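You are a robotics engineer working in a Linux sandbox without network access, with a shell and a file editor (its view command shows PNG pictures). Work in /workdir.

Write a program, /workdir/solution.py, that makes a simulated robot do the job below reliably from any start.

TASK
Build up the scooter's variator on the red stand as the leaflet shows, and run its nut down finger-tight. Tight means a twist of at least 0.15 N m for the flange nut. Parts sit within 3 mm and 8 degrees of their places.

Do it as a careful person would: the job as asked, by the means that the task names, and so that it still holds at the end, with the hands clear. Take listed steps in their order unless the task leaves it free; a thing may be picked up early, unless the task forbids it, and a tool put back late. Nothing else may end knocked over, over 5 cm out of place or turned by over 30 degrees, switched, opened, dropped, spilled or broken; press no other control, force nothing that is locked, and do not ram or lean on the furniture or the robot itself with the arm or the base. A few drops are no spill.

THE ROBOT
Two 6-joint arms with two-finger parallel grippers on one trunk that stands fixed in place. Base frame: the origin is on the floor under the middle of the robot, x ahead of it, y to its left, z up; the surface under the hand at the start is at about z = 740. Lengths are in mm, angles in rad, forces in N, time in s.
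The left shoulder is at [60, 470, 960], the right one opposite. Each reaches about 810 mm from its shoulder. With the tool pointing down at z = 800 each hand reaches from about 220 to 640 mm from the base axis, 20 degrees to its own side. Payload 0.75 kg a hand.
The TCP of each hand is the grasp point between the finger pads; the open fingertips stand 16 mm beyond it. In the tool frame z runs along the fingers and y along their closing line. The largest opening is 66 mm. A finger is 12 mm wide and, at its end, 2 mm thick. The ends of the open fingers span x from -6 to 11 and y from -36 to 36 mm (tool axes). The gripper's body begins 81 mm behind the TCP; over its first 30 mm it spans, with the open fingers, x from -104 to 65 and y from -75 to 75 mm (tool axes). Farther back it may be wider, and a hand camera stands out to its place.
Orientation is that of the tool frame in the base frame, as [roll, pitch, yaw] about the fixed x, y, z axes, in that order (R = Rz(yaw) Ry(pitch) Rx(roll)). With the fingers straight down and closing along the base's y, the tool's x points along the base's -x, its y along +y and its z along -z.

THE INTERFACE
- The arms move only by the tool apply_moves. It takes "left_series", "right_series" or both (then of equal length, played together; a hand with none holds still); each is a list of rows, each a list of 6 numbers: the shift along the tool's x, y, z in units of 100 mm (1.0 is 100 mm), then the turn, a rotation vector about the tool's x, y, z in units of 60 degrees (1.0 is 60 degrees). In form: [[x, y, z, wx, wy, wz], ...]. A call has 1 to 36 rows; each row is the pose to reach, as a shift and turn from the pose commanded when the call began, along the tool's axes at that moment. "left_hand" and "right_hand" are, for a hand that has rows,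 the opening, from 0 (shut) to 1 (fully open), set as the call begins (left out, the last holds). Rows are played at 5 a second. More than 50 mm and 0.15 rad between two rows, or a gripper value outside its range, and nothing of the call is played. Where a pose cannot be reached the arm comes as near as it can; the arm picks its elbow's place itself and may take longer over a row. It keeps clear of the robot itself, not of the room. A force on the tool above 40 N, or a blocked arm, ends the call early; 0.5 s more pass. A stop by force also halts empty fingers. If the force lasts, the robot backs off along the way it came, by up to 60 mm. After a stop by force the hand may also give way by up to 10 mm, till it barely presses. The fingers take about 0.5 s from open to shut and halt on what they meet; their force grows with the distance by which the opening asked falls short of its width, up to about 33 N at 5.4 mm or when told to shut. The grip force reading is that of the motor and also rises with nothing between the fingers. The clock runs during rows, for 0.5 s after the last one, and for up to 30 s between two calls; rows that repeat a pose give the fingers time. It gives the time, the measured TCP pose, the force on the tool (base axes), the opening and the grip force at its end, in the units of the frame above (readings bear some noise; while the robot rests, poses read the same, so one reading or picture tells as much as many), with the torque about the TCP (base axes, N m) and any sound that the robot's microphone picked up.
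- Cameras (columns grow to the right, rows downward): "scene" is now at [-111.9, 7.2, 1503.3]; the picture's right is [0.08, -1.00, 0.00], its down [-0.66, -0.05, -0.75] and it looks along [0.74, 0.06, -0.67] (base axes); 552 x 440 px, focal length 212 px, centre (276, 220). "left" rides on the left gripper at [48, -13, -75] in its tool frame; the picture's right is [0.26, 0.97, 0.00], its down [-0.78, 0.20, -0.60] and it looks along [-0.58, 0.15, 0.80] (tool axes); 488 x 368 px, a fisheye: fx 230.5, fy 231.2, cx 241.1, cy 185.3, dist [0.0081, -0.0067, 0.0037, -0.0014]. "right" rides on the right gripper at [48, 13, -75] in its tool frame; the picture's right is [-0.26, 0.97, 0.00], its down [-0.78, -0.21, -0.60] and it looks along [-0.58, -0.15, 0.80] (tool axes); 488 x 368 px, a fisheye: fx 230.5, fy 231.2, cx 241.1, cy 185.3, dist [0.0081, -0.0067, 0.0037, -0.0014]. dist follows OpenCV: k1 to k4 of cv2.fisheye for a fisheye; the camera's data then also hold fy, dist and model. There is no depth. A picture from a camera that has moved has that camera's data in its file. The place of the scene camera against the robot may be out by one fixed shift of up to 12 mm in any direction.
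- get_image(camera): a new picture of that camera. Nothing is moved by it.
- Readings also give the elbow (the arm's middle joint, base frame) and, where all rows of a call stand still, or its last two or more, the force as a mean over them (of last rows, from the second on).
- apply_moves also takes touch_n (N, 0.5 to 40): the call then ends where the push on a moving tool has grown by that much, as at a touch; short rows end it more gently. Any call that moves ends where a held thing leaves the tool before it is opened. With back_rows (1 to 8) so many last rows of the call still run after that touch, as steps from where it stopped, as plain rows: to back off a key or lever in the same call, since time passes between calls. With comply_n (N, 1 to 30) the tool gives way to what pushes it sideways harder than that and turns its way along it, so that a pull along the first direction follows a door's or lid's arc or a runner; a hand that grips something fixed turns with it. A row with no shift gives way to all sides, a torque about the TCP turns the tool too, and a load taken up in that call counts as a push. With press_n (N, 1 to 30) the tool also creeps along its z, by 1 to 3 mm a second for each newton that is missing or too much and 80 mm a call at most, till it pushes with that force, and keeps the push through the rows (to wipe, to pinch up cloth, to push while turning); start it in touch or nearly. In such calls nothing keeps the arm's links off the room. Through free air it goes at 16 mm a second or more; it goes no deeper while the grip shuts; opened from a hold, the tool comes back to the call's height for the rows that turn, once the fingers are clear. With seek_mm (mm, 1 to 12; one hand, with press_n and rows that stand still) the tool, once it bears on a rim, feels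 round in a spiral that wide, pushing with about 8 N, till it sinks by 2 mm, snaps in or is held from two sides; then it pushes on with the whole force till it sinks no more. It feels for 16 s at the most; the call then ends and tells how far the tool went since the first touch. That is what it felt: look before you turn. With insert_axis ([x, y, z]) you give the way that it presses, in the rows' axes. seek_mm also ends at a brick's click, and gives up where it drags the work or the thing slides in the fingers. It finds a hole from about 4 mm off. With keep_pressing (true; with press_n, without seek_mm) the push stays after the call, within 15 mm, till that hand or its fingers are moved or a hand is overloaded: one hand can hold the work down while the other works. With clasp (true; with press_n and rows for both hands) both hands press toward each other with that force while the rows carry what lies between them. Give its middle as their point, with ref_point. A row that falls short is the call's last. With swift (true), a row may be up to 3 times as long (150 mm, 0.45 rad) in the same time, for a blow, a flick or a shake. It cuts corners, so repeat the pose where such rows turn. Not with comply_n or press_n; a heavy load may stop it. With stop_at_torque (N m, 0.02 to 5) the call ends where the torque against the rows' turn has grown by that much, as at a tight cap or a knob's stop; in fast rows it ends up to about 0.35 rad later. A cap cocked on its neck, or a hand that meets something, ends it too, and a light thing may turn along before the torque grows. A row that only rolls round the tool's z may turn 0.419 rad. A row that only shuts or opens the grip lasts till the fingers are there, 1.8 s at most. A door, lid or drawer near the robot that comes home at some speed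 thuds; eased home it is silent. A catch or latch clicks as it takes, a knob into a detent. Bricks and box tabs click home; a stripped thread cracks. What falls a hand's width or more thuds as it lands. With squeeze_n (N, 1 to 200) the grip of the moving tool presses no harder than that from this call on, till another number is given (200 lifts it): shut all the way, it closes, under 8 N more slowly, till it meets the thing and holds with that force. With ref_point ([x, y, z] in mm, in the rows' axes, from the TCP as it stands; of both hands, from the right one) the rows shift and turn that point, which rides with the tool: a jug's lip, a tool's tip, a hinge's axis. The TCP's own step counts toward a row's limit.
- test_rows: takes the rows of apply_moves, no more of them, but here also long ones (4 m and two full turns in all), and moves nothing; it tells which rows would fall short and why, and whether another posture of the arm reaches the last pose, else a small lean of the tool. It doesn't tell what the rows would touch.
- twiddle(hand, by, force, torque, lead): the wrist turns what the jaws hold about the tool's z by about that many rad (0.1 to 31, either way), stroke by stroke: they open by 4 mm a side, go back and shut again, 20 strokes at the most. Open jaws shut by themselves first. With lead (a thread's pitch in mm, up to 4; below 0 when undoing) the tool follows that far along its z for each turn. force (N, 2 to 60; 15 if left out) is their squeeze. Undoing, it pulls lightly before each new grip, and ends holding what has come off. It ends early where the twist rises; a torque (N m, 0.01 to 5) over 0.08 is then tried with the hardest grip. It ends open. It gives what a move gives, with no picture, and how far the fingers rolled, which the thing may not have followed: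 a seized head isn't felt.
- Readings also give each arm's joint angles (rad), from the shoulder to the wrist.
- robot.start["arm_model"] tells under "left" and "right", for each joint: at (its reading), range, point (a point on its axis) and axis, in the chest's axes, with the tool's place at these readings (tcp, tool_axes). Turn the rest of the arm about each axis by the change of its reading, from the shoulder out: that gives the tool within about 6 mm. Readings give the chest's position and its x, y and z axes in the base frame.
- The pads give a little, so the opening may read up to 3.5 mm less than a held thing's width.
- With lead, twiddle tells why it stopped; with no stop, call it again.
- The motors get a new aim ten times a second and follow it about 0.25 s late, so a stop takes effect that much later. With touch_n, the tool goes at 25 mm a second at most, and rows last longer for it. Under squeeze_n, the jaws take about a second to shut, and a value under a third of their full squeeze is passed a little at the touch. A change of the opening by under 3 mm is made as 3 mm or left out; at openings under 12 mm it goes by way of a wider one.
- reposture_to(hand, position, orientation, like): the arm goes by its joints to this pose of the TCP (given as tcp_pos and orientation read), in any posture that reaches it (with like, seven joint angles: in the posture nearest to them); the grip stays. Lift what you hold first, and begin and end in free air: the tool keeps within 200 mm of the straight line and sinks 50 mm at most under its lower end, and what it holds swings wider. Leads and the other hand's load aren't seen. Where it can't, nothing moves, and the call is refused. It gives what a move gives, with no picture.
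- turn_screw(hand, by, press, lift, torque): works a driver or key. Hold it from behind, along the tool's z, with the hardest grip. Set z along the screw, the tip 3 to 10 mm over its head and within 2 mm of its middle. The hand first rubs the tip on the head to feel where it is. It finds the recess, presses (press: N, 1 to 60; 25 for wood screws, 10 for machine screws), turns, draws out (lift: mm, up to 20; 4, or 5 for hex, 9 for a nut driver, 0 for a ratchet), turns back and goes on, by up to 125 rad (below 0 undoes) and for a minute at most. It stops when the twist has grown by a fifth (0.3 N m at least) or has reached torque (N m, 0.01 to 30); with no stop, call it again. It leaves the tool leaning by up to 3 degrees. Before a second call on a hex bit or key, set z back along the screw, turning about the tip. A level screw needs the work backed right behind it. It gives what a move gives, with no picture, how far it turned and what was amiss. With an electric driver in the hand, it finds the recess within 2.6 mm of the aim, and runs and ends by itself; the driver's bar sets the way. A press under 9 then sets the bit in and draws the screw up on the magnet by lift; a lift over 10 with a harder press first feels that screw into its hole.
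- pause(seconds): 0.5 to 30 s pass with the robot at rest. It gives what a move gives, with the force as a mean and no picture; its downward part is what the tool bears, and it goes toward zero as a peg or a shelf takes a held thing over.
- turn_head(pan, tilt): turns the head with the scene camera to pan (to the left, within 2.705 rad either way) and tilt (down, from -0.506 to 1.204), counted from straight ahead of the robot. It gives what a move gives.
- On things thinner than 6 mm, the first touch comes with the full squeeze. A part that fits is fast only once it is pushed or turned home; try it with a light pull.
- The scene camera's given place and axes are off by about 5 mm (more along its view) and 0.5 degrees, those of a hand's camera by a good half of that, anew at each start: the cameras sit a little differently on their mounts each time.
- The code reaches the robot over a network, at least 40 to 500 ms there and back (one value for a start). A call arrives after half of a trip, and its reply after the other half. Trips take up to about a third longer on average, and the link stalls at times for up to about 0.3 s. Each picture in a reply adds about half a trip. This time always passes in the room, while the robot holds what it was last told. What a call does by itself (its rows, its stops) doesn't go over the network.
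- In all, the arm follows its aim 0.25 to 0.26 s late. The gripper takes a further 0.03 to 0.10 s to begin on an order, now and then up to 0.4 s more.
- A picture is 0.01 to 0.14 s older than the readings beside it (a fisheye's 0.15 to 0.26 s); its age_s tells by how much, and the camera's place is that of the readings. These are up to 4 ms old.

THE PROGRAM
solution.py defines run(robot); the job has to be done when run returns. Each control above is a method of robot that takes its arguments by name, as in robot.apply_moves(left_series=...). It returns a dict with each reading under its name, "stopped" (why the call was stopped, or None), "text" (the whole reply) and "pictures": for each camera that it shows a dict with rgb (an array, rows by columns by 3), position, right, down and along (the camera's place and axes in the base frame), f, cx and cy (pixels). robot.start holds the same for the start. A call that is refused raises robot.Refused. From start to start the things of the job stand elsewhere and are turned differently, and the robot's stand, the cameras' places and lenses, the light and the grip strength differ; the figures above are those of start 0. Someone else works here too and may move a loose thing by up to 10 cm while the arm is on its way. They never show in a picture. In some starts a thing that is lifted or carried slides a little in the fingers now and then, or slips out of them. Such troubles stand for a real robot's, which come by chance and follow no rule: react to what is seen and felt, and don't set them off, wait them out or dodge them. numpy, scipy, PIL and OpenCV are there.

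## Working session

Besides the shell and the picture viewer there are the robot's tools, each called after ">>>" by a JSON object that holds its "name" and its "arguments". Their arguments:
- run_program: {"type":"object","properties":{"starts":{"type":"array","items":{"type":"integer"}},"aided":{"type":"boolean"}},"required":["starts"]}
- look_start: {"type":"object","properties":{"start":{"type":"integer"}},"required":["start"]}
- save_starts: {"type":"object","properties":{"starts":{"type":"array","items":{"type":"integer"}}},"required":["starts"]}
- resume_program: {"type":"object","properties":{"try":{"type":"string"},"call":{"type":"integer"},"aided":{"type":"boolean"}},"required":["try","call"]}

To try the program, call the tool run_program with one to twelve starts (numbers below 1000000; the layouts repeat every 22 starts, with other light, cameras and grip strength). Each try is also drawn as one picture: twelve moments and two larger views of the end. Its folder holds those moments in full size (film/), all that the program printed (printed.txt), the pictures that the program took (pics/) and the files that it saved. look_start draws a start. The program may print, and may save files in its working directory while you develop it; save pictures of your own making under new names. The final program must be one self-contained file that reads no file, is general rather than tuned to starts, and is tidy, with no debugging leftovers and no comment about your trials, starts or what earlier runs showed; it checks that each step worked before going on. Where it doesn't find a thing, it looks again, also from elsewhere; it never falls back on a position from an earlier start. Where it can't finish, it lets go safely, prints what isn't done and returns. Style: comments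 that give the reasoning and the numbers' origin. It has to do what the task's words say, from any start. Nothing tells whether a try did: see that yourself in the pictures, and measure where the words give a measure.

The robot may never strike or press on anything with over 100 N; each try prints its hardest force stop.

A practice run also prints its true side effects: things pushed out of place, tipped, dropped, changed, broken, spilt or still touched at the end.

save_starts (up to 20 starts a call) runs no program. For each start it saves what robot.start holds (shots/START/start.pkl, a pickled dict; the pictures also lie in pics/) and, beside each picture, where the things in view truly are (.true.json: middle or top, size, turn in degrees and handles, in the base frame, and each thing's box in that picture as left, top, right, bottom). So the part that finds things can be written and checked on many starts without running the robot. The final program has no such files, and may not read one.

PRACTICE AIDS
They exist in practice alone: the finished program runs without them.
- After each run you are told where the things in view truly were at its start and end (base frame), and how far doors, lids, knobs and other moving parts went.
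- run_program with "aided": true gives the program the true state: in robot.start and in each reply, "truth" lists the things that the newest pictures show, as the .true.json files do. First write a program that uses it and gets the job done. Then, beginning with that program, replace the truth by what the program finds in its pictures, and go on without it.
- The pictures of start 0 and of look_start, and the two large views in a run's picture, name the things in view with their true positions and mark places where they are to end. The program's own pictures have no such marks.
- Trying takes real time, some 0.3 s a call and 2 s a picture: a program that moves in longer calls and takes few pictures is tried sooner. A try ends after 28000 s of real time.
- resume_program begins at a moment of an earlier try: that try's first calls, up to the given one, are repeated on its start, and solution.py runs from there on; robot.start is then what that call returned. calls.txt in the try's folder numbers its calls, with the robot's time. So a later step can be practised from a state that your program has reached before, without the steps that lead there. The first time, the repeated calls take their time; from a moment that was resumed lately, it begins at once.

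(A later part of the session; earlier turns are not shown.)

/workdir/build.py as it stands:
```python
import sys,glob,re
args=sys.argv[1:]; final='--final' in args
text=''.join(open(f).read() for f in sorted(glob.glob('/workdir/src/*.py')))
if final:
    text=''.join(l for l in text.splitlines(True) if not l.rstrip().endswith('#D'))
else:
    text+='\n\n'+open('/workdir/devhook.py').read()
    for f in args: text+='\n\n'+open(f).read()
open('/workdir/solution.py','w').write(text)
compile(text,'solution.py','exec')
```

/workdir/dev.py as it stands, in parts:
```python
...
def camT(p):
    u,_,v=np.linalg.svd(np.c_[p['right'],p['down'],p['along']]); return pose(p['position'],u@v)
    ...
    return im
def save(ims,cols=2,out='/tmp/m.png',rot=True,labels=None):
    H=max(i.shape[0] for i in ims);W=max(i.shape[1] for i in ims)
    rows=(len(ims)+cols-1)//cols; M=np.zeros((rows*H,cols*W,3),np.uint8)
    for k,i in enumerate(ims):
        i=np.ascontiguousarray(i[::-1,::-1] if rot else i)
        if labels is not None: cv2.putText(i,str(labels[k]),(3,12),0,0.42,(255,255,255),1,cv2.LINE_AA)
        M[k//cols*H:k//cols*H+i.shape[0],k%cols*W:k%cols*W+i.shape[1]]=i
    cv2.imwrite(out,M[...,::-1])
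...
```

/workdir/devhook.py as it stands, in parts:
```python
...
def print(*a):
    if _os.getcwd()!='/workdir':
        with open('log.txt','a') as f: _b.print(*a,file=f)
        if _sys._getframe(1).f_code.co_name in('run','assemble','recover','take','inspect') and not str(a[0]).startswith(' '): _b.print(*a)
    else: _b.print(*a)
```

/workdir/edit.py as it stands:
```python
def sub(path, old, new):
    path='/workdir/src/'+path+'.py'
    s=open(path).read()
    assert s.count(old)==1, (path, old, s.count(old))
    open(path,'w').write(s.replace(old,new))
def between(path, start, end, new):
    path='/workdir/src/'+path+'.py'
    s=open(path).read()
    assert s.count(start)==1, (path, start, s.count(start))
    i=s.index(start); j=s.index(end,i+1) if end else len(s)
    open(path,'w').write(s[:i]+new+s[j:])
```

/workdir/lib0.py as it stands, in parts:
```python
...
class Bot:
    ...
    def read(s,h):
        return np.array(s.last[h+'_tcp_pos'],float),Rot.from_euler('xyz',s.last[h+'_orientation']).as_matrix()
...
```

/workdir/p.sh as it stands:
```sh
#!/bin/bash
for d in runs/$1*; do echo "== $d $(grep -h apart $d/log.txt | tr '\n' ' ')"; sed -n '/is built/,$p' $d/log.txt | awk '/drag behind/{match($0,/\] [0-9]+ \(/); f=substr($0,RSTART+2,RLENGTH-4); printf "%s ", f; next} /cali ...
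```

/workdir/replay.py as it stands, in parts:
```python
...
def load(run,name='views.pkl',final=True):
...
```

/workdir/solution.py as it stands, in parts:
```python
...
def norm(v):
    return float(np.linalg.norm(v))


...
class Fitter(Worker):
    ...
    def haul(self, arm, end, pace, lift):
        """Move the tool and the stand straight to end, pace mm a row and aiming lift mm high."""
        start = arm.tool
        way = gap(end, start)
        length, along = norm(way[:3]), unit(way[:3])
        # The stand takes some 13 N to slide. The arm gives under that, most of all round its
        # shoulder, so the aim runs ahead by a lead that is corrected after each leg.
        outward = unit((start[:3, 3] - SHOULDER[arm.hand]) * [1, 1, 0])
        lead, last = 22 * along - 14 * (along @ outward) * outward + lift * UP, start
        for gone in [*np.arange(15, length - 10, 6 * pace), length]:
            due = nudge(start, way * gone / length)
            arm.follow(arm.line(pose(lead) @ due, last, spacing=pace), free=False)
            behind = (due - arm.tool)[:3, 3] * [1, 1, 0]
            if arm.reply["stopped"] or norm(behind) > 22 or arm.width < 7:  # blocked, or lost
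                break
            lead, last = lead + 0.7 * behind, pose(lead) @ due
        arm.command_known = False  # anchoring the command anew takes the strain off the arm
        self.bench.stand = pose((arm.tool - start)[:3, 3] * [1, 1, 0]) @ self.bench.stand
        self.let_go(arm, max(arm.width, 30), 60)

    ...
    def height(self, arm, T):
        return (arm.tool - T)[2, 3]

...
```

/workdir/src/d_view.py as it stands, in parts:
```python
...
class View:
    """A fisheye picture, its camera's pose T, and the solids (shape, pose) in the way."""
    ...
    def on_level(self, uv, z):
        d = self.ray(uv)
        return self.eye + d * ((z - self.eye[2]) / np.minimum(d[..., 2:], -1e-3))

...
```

```bash
cd /workdir && python3 - <<'E'
import cv2,glob,numpy as np
rows=[]
for d,idx in ('056_start333',(0,1,2,11)),('056_start325',(0,9,10,11)):
    fs=sorted(glob.glob('runs/%s/film/*.png'%d)); r=[]
    for i in idx:
        im=cv2.imread(fs[i]); h,w=im.shape[:2]; t=cv2.resize(im[int(h*.2):int(h*.62),int(w*.3):int(w*.7)],(310,260),interpolation=cv2.INTER_CUBIC); cv2.putText(t,d[-3:]+' '+fs[i].split('/')[-1],(3,14),0,0.45,(0,255,255),1); r.append(t)
    rows.append(np.hstack(r))
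cv2.imwrite('/tmp/m.png',np.vstack(rows))
E
cat > t69.py <<'E'
exec(open('/workdir/dev.py').read())
import re
d=sys.argv[1]
for f in sorted((f for f in glob.glob('runs/'+d+'/pics/*.json') if 'scene' not in f),key=lambda f:int(f.split('/')[-1].split('_')[0]))[:int(sys.argv[2])]:
    c=json.load(open(f)); im=cv2.imread(f[:-4]+'png'); c['rgb']=im[...,::-1]; v=View(c,camT(c))
    h=cv2.cvtColor(im,cv2.COLOR_BGR2HSV); red=((h[...,0]<6)|(h[...,0]>174))&(h[...,1]>130)&(h[...,2]>50)
    P=v.on_level(np.argwhere(red)[:,::-1],751); P=P[(P[:,0]>250)&(P[:,0]<640)&(abs(P[:,1]-40)<220)]
    if len(P)>300: print(f.split('/')[-1],len(P),np.percentile(P[:,0],[1,99]).round(),np.percentile(P[:,1],[1,99]).round())
E
python3 t69.py 056_start333 24; tail -45 runs/056_start325/calls.txt | awk '{printf "%s:%s:%s ", $1,$2,substr($4,1,5)}'
```

```text
000_left.json 439 [436. 576.] [-30.  90.]
000_right.json 332 [431. 548.] [-44.  84.]
006_left.json 993 [407. 525.] [ 80. 138.]
008_left.json 721 [494. 552.] [ 76. 133.]
013_left.json 794 [526. 568.] [ 52. 100.]
016_left.json 1659 [424. 563.] [ -9. 101.]
018_left.json 1283 [424. 495.] [-47.  80.]
025_right.json 399 [436. 508.] [-51.  -4.]
030_right.json 1327 [488. 558.] [-43.  10.]
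032_right.json 694 [429. 554.] [-48. -11.]
035_right.json 1362 [425. 547.] [-45.  88.]
039_left.json 441 [447. 479.] [ 58. 100.]
048_right.json 2728 [350. 476.] [ 9. 84.]
050_right.json 667 [448. 473.] [11. 60.]
062_left.json 944 [352. 451.] [135. 197.]
539:1234.5:apply 540:1234.6:get_i 541:1241.5:apply 542:1247.6:apply 543:1250.0:apply 544:1254.5:apply 545:1257.5:apply 546:1260.7:apply 547:1263.6:apply 548:1266.4:apply 549:1269.9:apply 550:1272.3:apply 551:1273.1:repos 552:1274.2:apply 553:1277.0:apply 554:1280.4:apply 555:1280.6:get_i 556:1285.7:apply 557:1288.1:apply 558:1292.8:apply 559:1295.8:apply 560:1299.0:apply 561:1302.1:apply 562:1304.7:apply 563:1307.7:apply 564:1310.6:apply 565:1312.8:apply 566:1313.7:repos 567:1314.7:apply 568:1317.3:apply 569:1320.8:apply 570:1320.9:get_i 571:1326.9:apply 572:1332.6:apply 573:1335.2:apply 574:1338.7:apply 575:1341.9:apply 576:1342.8:repos 577:1343.8:apply 578:1346.4:apply 579:1349.1:apply 580:1349.2:get_i 581:1355.0:apply 582:1357.2:apply 583:1362.9:apply 
```

View /tmp/m.png

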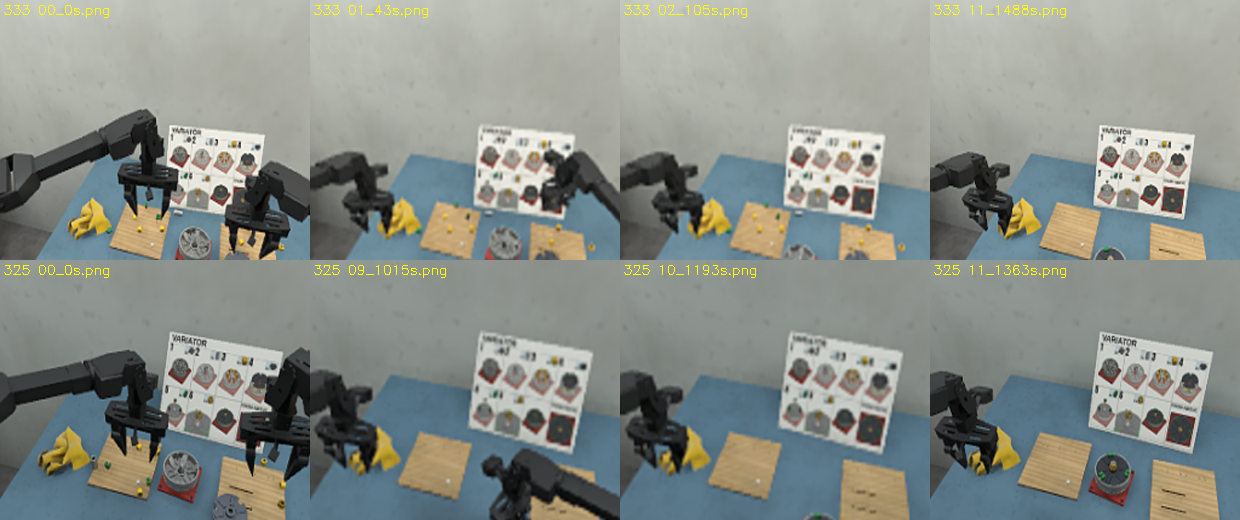

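```bash
cd /workdir && python3 - <<'E'
import cv2,glob,numpy as np,json
fs=sorted((f for f in glob.glob('runs/056_start325/pics/*.png') if 'scene' not in f),key=lambda f:int(f.split('/')[-1].split('_')[0]))[-3:]
r=[]
for f in fs:
    im=cv2.resize(cv2.imread(f)[::-1,::-1],None,fx=.85,fy=.85); cv2.putText(im,f.split('/')[-1],(3,14),0,0.45,(0,255,255),1); r.append(im); print(f,json.load(open(f[:-3]+'json'))['position'])
cv2.imwrite('/tmp/m.png',np.hstack(r))
E
sed -n '/is built/,$p' runs/046_start259/log.txt | grep -v calibrated | cut -c1-170; ./p.sh 050; ./p.sh 055
```

```text
runs/056_start325/pics/608_left.png [383.2, 99.4, 951.9]
runs/056_start325/pics/623_left.png [467.7, 117.3, 951.5]
runs/056_start325/pics/634_right.png [449.8, 9.1, 899.9]
the variator is built and its nut is tight
room 7.7868899396350635 24.0
push right [335.3   9. ] [335.3  33. ] cost 9 lean 25 25
  drag behind [-1.2  2.8 -0. ] [-9.4, -27.7, 6.3] 30 (1.2 -2.8 4.9 | -1.8 0.5 -0.7)
  drag behind [-2.3  3.  -0. ] [-9.4, -29.5, 7.4] 32 (2.3 -3.0 7.0 | -1.9 0.1 -0.2)
  stand in 148 right 0.84 208 (0.1 0.1 -0.0 | 0.1 -0.1 -0.1)
room 23.201461151639563 23.201461151639563
push left [336.5  30.3] [516.1  98.6] cost 30 lean 20 25
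  drag behind [ 3.9  0.6 -0. ] [-8.2, -18.8, -11.3] 23 (-3.9 -0.6 4.0 | -0.4 1.9 -0.3)
  drag behind [13.1  4.5 -0. ] [-23.3, 1.4, 4.8] 24 (-13.1 -4.5 5.6 | -0.4 2.6 -0.9)
  drag behind [-4.6  1.1 -0. ] [-25.2, 16.8, 1.4] 30 (4.6 -1.1 8.7 | -0.6 1.8 -1.3)
  drag behind [ 0.1  3.9 -0. ] [-10.0, -18.2, -6.6] 22 (-0.1 -3.9 10.8 | -1.2 2.1 -1.5)
  drag behind [-2.   2.7 -0. ] [-9.7, -16.2, -6.5] 20 (2.0 -2.7 12.9 | -1.4 1.8 -2.1)
  drag behind [11.7  8.1 -0. ] [-23.5, -7.5, 10.8] 27 (-11.7 -8.1 12.9 | -1.6 2.1 -2.2)
  drag behind [15.2 11.4 -0. ] [-33.6, 4.4, 6.9] 35 (-15.2 -11.4 12.0 | -1.2 2.1 -4.0)
left arm stopped: stopped in row 5 (left hand): the force on the tool passed its limit at 40 N (the readings are from after the stop); the commanded pose is now the measu
  drag behind [29.3 16.8 -0. ] [-0.7, 0.2, 0.7] 1 (-29.3 -16.8 12.2 | -1.5 2.7 -3.9)
  stand in 149 left 0.90 223 (0.0 0.0 -0.0 | -0.0 -0.1 -0.0)
room 21.129414485407032 21.129414485407032
push left [411.7  49.1] [516.4  97.9] cost 29 lean 25 25
  drag behind [ 4.7  1.1 -0. ] [-3.1, -22.8, -10.0] 25 (-4.7 -1.1 5.5 | -0.4 1.4 -0.9)
  drag behind [11.1  5.9 -0. ] [-23.2, 6.6, 2.6] 24 (-11.1 -5.9 6.1 | -0.8 2.1 -1.2)
  drag behind [ 7.6  8.1 -0. ] [-25.7, -0.3, 6.6] 27 (-7.6 -8.1 8.2 | -1.0 2.2 -1.6)
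  drag behind [-4.9  3.  -0. ] [-22.1, 1.6, 7.1] 23 (4.9 -3.0 12.9 | -1.5 1.5 -2.0)
  drag behind [-2.3  1.6 -0. ] [-9.4, -14.8, -6.6] 19 (2.3 -1.6 15.2 | -1.3 1.5 -3.0)
  drag behind [10.6  8.3 -0. ] [-35.8, 11.8, 10.8] 39 (-10.6 -8.3 15.0 | -1.4 1.5 -3.0)
left arm stopped: stopped in row 5 (left hand): the force on the tool passed its limit at 40 N (the readings are from after the stop); the commanded pose is now the measu
  drag behind [22.9 14.8 -0. ] [0.5, -1.1, 0.2] 1 (-22.9 -14.8 14.6 | -1.6 1.6 -2.5)
  stand in 150 left 0.89 213 (0.0 0.2 0.1 | 0.2 -0.0 0.2)
room 24.0 24.0
push left [475.5  72.4] [517.   96.8] cost 35 lean 25 35
  drag behind [ 3.9  1.1 -0. ] [-4.6, -16.5, -8.1] 19 (-3.9 -1.1 4.0 | -0.6 1.8 -1.2)
  drag behind [ 8.5  6.8 -0. ] [-15.0, -11.6, 5.6] 20 (-8.5 -6.8 5.8 | -0.8 2.0 -1.9)
  drag behind [ 3.   6.8 -0. ] [-21.5, -2.4, 5.8] 22 (-3.0 -6.8 8.4 | -0.8 1.9 -3.0)
  drag behind [ 1.3  6.3 -0. ] [-12.3, -15.2, -1.0] 20 (-1.3 -6.3 11.8 | -1.1 1.3 -3.5)
  stand in 151 left 0.88 215 (0.1 0.1 0.0 | 0.2 -0.2 0.1)
the stand is back in its place
== runs/050_start275   apart 0.4 
| room 19 19 left 21 23 33 31 31 31 28 27 29 29 26 27 22 24 
== runs/050_start276   apart 1.0 
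| room 3 21 left 28 31 32 | room 21 21 right 17 26 25 25 21 23 22 20 25 22 25 25 25 26 27 
== runs/050_start278   apart 0.4 
| room 15 21 right 29 33 | room 21 21 left 16 27 32 25 31 26 27 26 28 26 26 30 31 23 
== runs/050_start279   apart 0.7 
| room 17 17 left 21 29 31 20 30 27 28 30 27 28 30 31 30 
== runs/050_start280   apart 0.5 
| room 12 15 left 29 32 | room 15 15 right 18 31 26 29 31 28 31 28 20 26 26 
== runs/050_start282   apart 1.4 
| room 15 18 left 19 28 27 28 25 25 30 30 24 27 31 30 31 30 30 30 
== runs/050_start285   apart 0.4 
| room 34 34 left 19 24 23 24 23 26 21 25 26 
== runs/055_start311   apart 0.4 
| room 21 21 left 19 33 30 26 28 29 29 26 27 31 
== runs/055_start318   apart 0.3 
| room 27 27 left 20 29 29 28 32 28 25 25 31 28 
```

View /tmp/m.png

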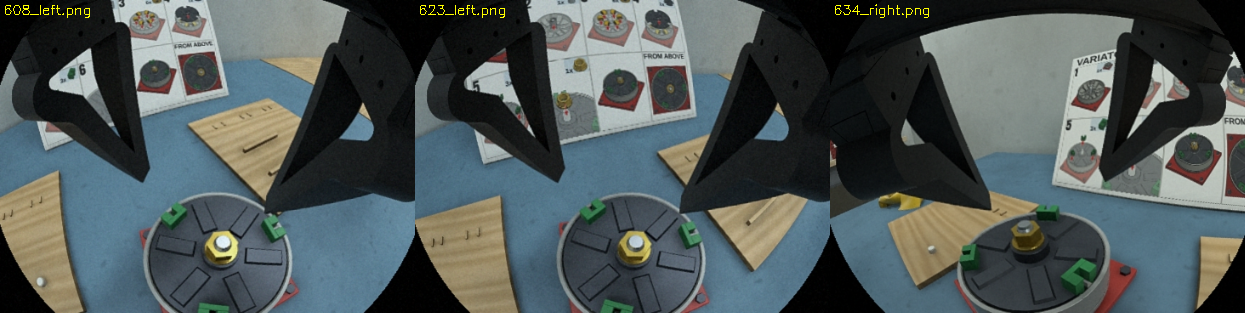

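```bash
cd /workdir && python3 - <<'E'
import glob,re
for f in sorted(glob.glob('runs/04[69]*/log.txt')+glob.glob('runs/05[0-5]*/log.txt')):
    t=open(f).read()
    if 'is built' not in t: continue
    out=[]
    for l in t.split('is built')[1].split('\n'):
        if l.startswith('push'): out.append('|'+l.split()[1][0]+' '+l.split('lean ')[1][:5]+':')
        m=re.match(r'  drag behind \[\s*(\S+)\s+(\S+).*\] (\d+) \(\S+ \S+ (\S+) ',l)
        if m: out.append('%s/%.0f'%(m[3],float(m[4])))
        if 'stopped' in l: out.append('STOP')
    print(f[5:8],f[14:17],' '.join(out))
E
grep -n "^RIM\|^WALLS\|^PLATE_TOP\|^STUD_TOP\|^BOARD" src/*.py; grep -n "STAND = " -B22 src/c_models.py | cut -c1-130 | head -50
```

```text
046 244 |l 25 25: 29/4 34/6 31/6 |l 20 45: 29/3 32/6 30/5 31/6 31/6 31/5 26/4
046 246 |r 25 25: 31/5 35/7 32/7 |l 20 45: 19/6 34/8 27/8 29/9 30/10 29/10 29/10 27/10 31/9 30/8 27/8 30/7 29/7 31/6 32/6 33/6
046 251 |r 25 25: 32/4 32/5 33/4 |l 20 45: 19/6 30/7 27/8 28/8 25/9 36/10 27/9 25/7 25/7 26/7 24/6 28/5
046 255 |r 25 25: 33/5 31/5 35/6 34/5 |l 20 35: 19/6 29/8 29/9 31/9 26/9 27/10 25/10 29/9 28/8 28/8 29/7 30/7
046 259 |r 25 25: 30/5 32/7 |l 20 25: 23/4 24/6 30/9 22/11 20/13 27/13 35/12 STOP 1/12 |l 25 25: 25/6 24/6 27/8 23/13 19/15 39/15 STOP 1/15 |l 25 35: 19/4 20/6 22/8 20/12
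046 261 |l 25 25: 29/4 34/6 30/6 |l 20 45: 24/5 33/7 28/7 24/6 29/4 26/4 28/5 31/2 31/1
046 262 |l 15 45: 19/7 28/8 32/8 30/10 26/11 25/11 21/9 23/9 27/10 26/8 28/8 26/7 28/7 30/6 29/6 28/5
049 264 |r 20 45: 28/3 31/6 28/7 30/6 25/6 22/7 28/6 26/5
049 265 |r 25 25: 30/4 35/6 |l 15 45: 19/8 27/8 33/8 26/9 30/9 29/8 27/6 29/7 19/4 28/3 26/2 31/0
049 267 |l 15 45: 17/6 30/8 21/9 24/11 27/9 22/8 27/10 31/7 27/6 32/6
049 269 |l 15 45: 18/4 25/5 29/7 25/9 19/12 24/10 28/10 26/11 24/10 25/10 30/7 29/7 28/6 30/7 27/6 29/6
049 270 |r 15 45: 21/9 35/9 32/8 21/7 21/8 25/7 26/6 28/4
049 271 |l 25 25: 30/5 31/8 |l 20 45: 31/5 32/6 32/6 25/5 30/5 29/4 31/3 28/3 29/3 29/1
049 272 |l 15 45: 14/5 20/7 26/8 27/10 25/10 22/10 23/10 27/9 29/9 27/8 23/9 27/8 29/7 20/7 22/8 28/6
049 274 |l 15 45: 22/12 27/11 22/11 24/10 28/10 28/10 20/10 28/9 22/9 26/8
050 275 |l 20 45: 21/7 23/8 33/8 31/9 31/10 31/11 28/10 27/9 29/8 29/6 26/7 27/5 22/5 24/3
050 276 |l 25 25: 28/5 31/7 32/7 |r 15 45: 17/5 26/8 25/10 25/11 21/11 23/11 22/11 20/11 25/11 22/11 25/11 25/10 25/9 26/9 27/7
050 278 |r 25 25: 29/4 33/7 |l 20 45: 16/6 27/7 32/8 25/9 31/9 26/11 27/11 26/10 28/9 26/8 26/8 30/8 31/7 23/6
050 279 |l 15 45: 21/9 29/9 31/7 20/9 30/10 27/9 28/9 30/8 27/7 28/6 30/6 31/5 30/6
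050 280 |l 25 25: 29/4 32/6 |r 20 35: 18/4 31/8 26/8 29/9 31/10 28/9 31/10 28/10 20/9 26/9 26/8
050 282 |l 20 45: 19/4 28/6 27/8 28/9 25/8 25/9 30/10 30/9 24/9 27/8 31/7 30/7 31/7 30/6 30/6 30/5
050 285 |l 20 35: 19/6 24/6 23/9 24/9 23/9 26/10 21/10 25/10 26/10
051 276 |l 25 25: 20/7 29/8 30/7 |r 15 45: 20/3 27/7 14/8 19/9 27/10 27/8 23/7 22/10 25/9 27/9 22/8 19/8 24/7 28/7 25/7
052 280 |l 25 25: 20/6 36/7 |r 15 45: 21/3 21/6 19/10 22/8 21/12 22/10 23/8 20/8 19/8 19/7 16/6
053 279 |l 25 25: 27/4 30/7 |l 20 45: 19/7 33/7 27/8 24/10 29/10 21/9 25/8 21/8 21/8 24/6 30/6 28/6
055 311 |l 20 35: 19/4 33/6 30/8 26/8 28/10 29/8 29/10 26/9 27/8 31/8
055 318 |l 15 45: 20/4 29/5 29/6 28/6 32/7 28/7 25/5 25/2 31/1 28/1
src/c_models.py:5:STUD_TOP, WALLS, PLATE_TOP = 83.0, 38.1, 55.5  # heights of the stud, the channels, the seated plate
src/c_models.py:6:RIM = 62.0  # the pulley's radius
src/g_bench.py:5:BOARD = TABLE + 9  # top of the two parts boards
```

```bash
cd /workdir && cp solution.py final_b.py && python3 proof.py 056 && python3 - <<'E'
exec(open('edit.py').read())
sub('k_steps','''            if arm.reply["stopped"] or norm(behind) > 22 or arm.width < 7:  # blocked, or lost
                break
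''','''            if arm.reply["stopped"] or norm(behind) > 22 or arm.width < 7:  # blocked, or lost
                break
            if self.height(arm, due) > 12.5:  # crept up to its aim, the hand would bear down next
                break
''')
E
python3 build.py --final && python3 unused.py; awk 'length>100' solution.py | head -3; grep -n "def haul" -A22 solution.py
```

```text
no doc ['run', '__init__', '__init__', '__init__', 'fit_slide', 'fit_nut']
2644 lines
[]
2141:    def haul(self, arm, end, pace, lift):
2142-        """Move the tool and the stand straight to end, pace mm a row and aiming lift mm high."""
2143-        start = arm.tool
2144-        way = gap(end, start)
2145-        length, along = norm(way[:3]), unit(way[:3])
2146-        # The stand takes some 13 N to slide. The arm gives under that, most of all round its
2147-        # shoulder, so the aim runs ahead by a lead that is corrected after each leg.
2148-        outward = unit((start[:3, 3] - SHOULDER[arm.hand]) * [1, 1, 0])
2149-        lead, last = 22 * along - 14 * (along @ outward) * outward + lift * UP, start
2150-        for gone in [*np.arange(15, length - 10, 6 * pace), length]:
2151-            due = nudge(start, way * gone / length)
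2152-            arm.follow(arm.line(pose(lead) @ due, last, spacing=pace), free=False)
2153-            behind = (due - arm.tool)[:3, 3] * [1, 1, 0]
2154-            if arm.reply["stopped"] or norm(behind) > 22 or arm.width < 7:  # blocked, or lost
2155-                break
2156-            if self.height(arm, due) > 12.5:  # crept up to its aim, the hand would bear down next
2157-                break
2158-            lead, last = lead + 0.7 * behind, pose(lead) @ due
2159-        arm.command_known = False  # anchoring the command anew takes the strain off the arm
2160-        self.bench.stand = pose((arm.tool - start)[:3, 3] * [1, 1, 0]) @ self.bench.stand
2161-        self.let_go(arm, max(arm.width, 30), 60)
2162-
2163-    def stud_grasp(self, goal):
```

View /tmp/m.png

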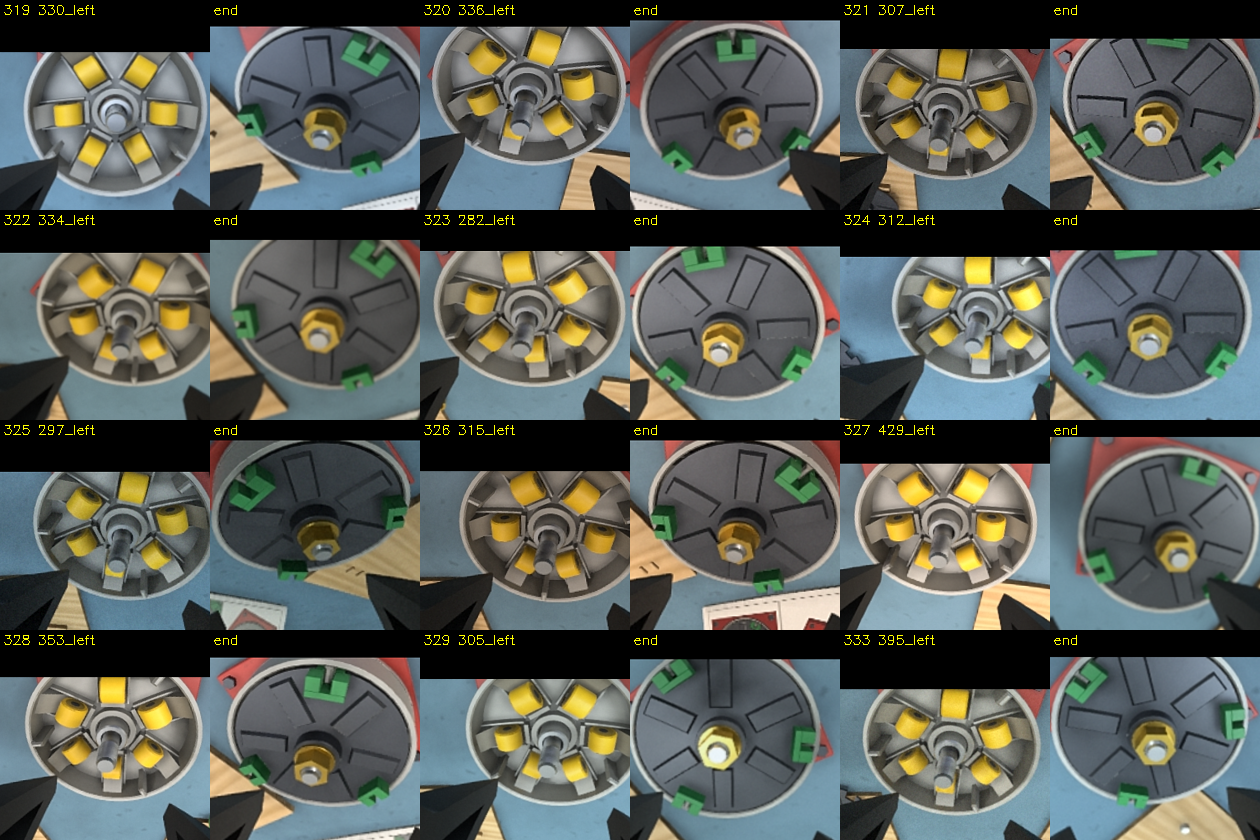

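```bash
cd /workdir && ls && wc -l solution.py final_b.py && diff solution.py final_b.py; python3 -c "import ast;ast.parse(open('solution.py').read());print('ok')"
```

```text
b.sh
brief.py
build.py
crop.py
dev.py
devhook.py
edit.py
exp
final_a.py
final_b.py
lib0.py
mont.py
p.sh
pics
proof.py
replay.py
res.py
runs
sheet.py
shots
solution.py
src
src_v1
src_v2
src_v3
src_v4
src_v5
src_v6
src_v7
src_v8
start0
t1.py
t10.py
t11.py
t12.py
t13.py
t14.py
t15.py
t16.py
t17.py
t18.py
t19.py
t2.py
t20.py
t21.py
t22.py
t23.py
t24.py
t25.py
t26.py
t27.py
t28.py
t29.py
t3.py
t30.py
t31.py
t32.py
t33.py
t34.py
t35.py
t36.py
t37.py
t38.py
t39.py
t4.py
t40.py
t41.py
t42.py
t43.py
t44.py
t45.py
t46.py
t47.py
t48.py
t49.py
t5.py
t50.py
t51.py
t52.py
t53.py
t54.py
t55.py
t56.py
t57.py
t58.py
t59.py
t6.py
t60.py
t61.py
t62.py
t63.py
t64.py
t65.py
t66.py
t67.py
t68.py
t69.py
t7.py
t7x.py
t8.py
t9.py
tab.py
unused.py
vis0.py
  2644 solution.py
  2642 final_b.py
  5286 total
2156,2157d2155
<             if self.height(arm, due) > 12.5:  # crept up to its aim, the hand would bear down next
<                 break
ok
```

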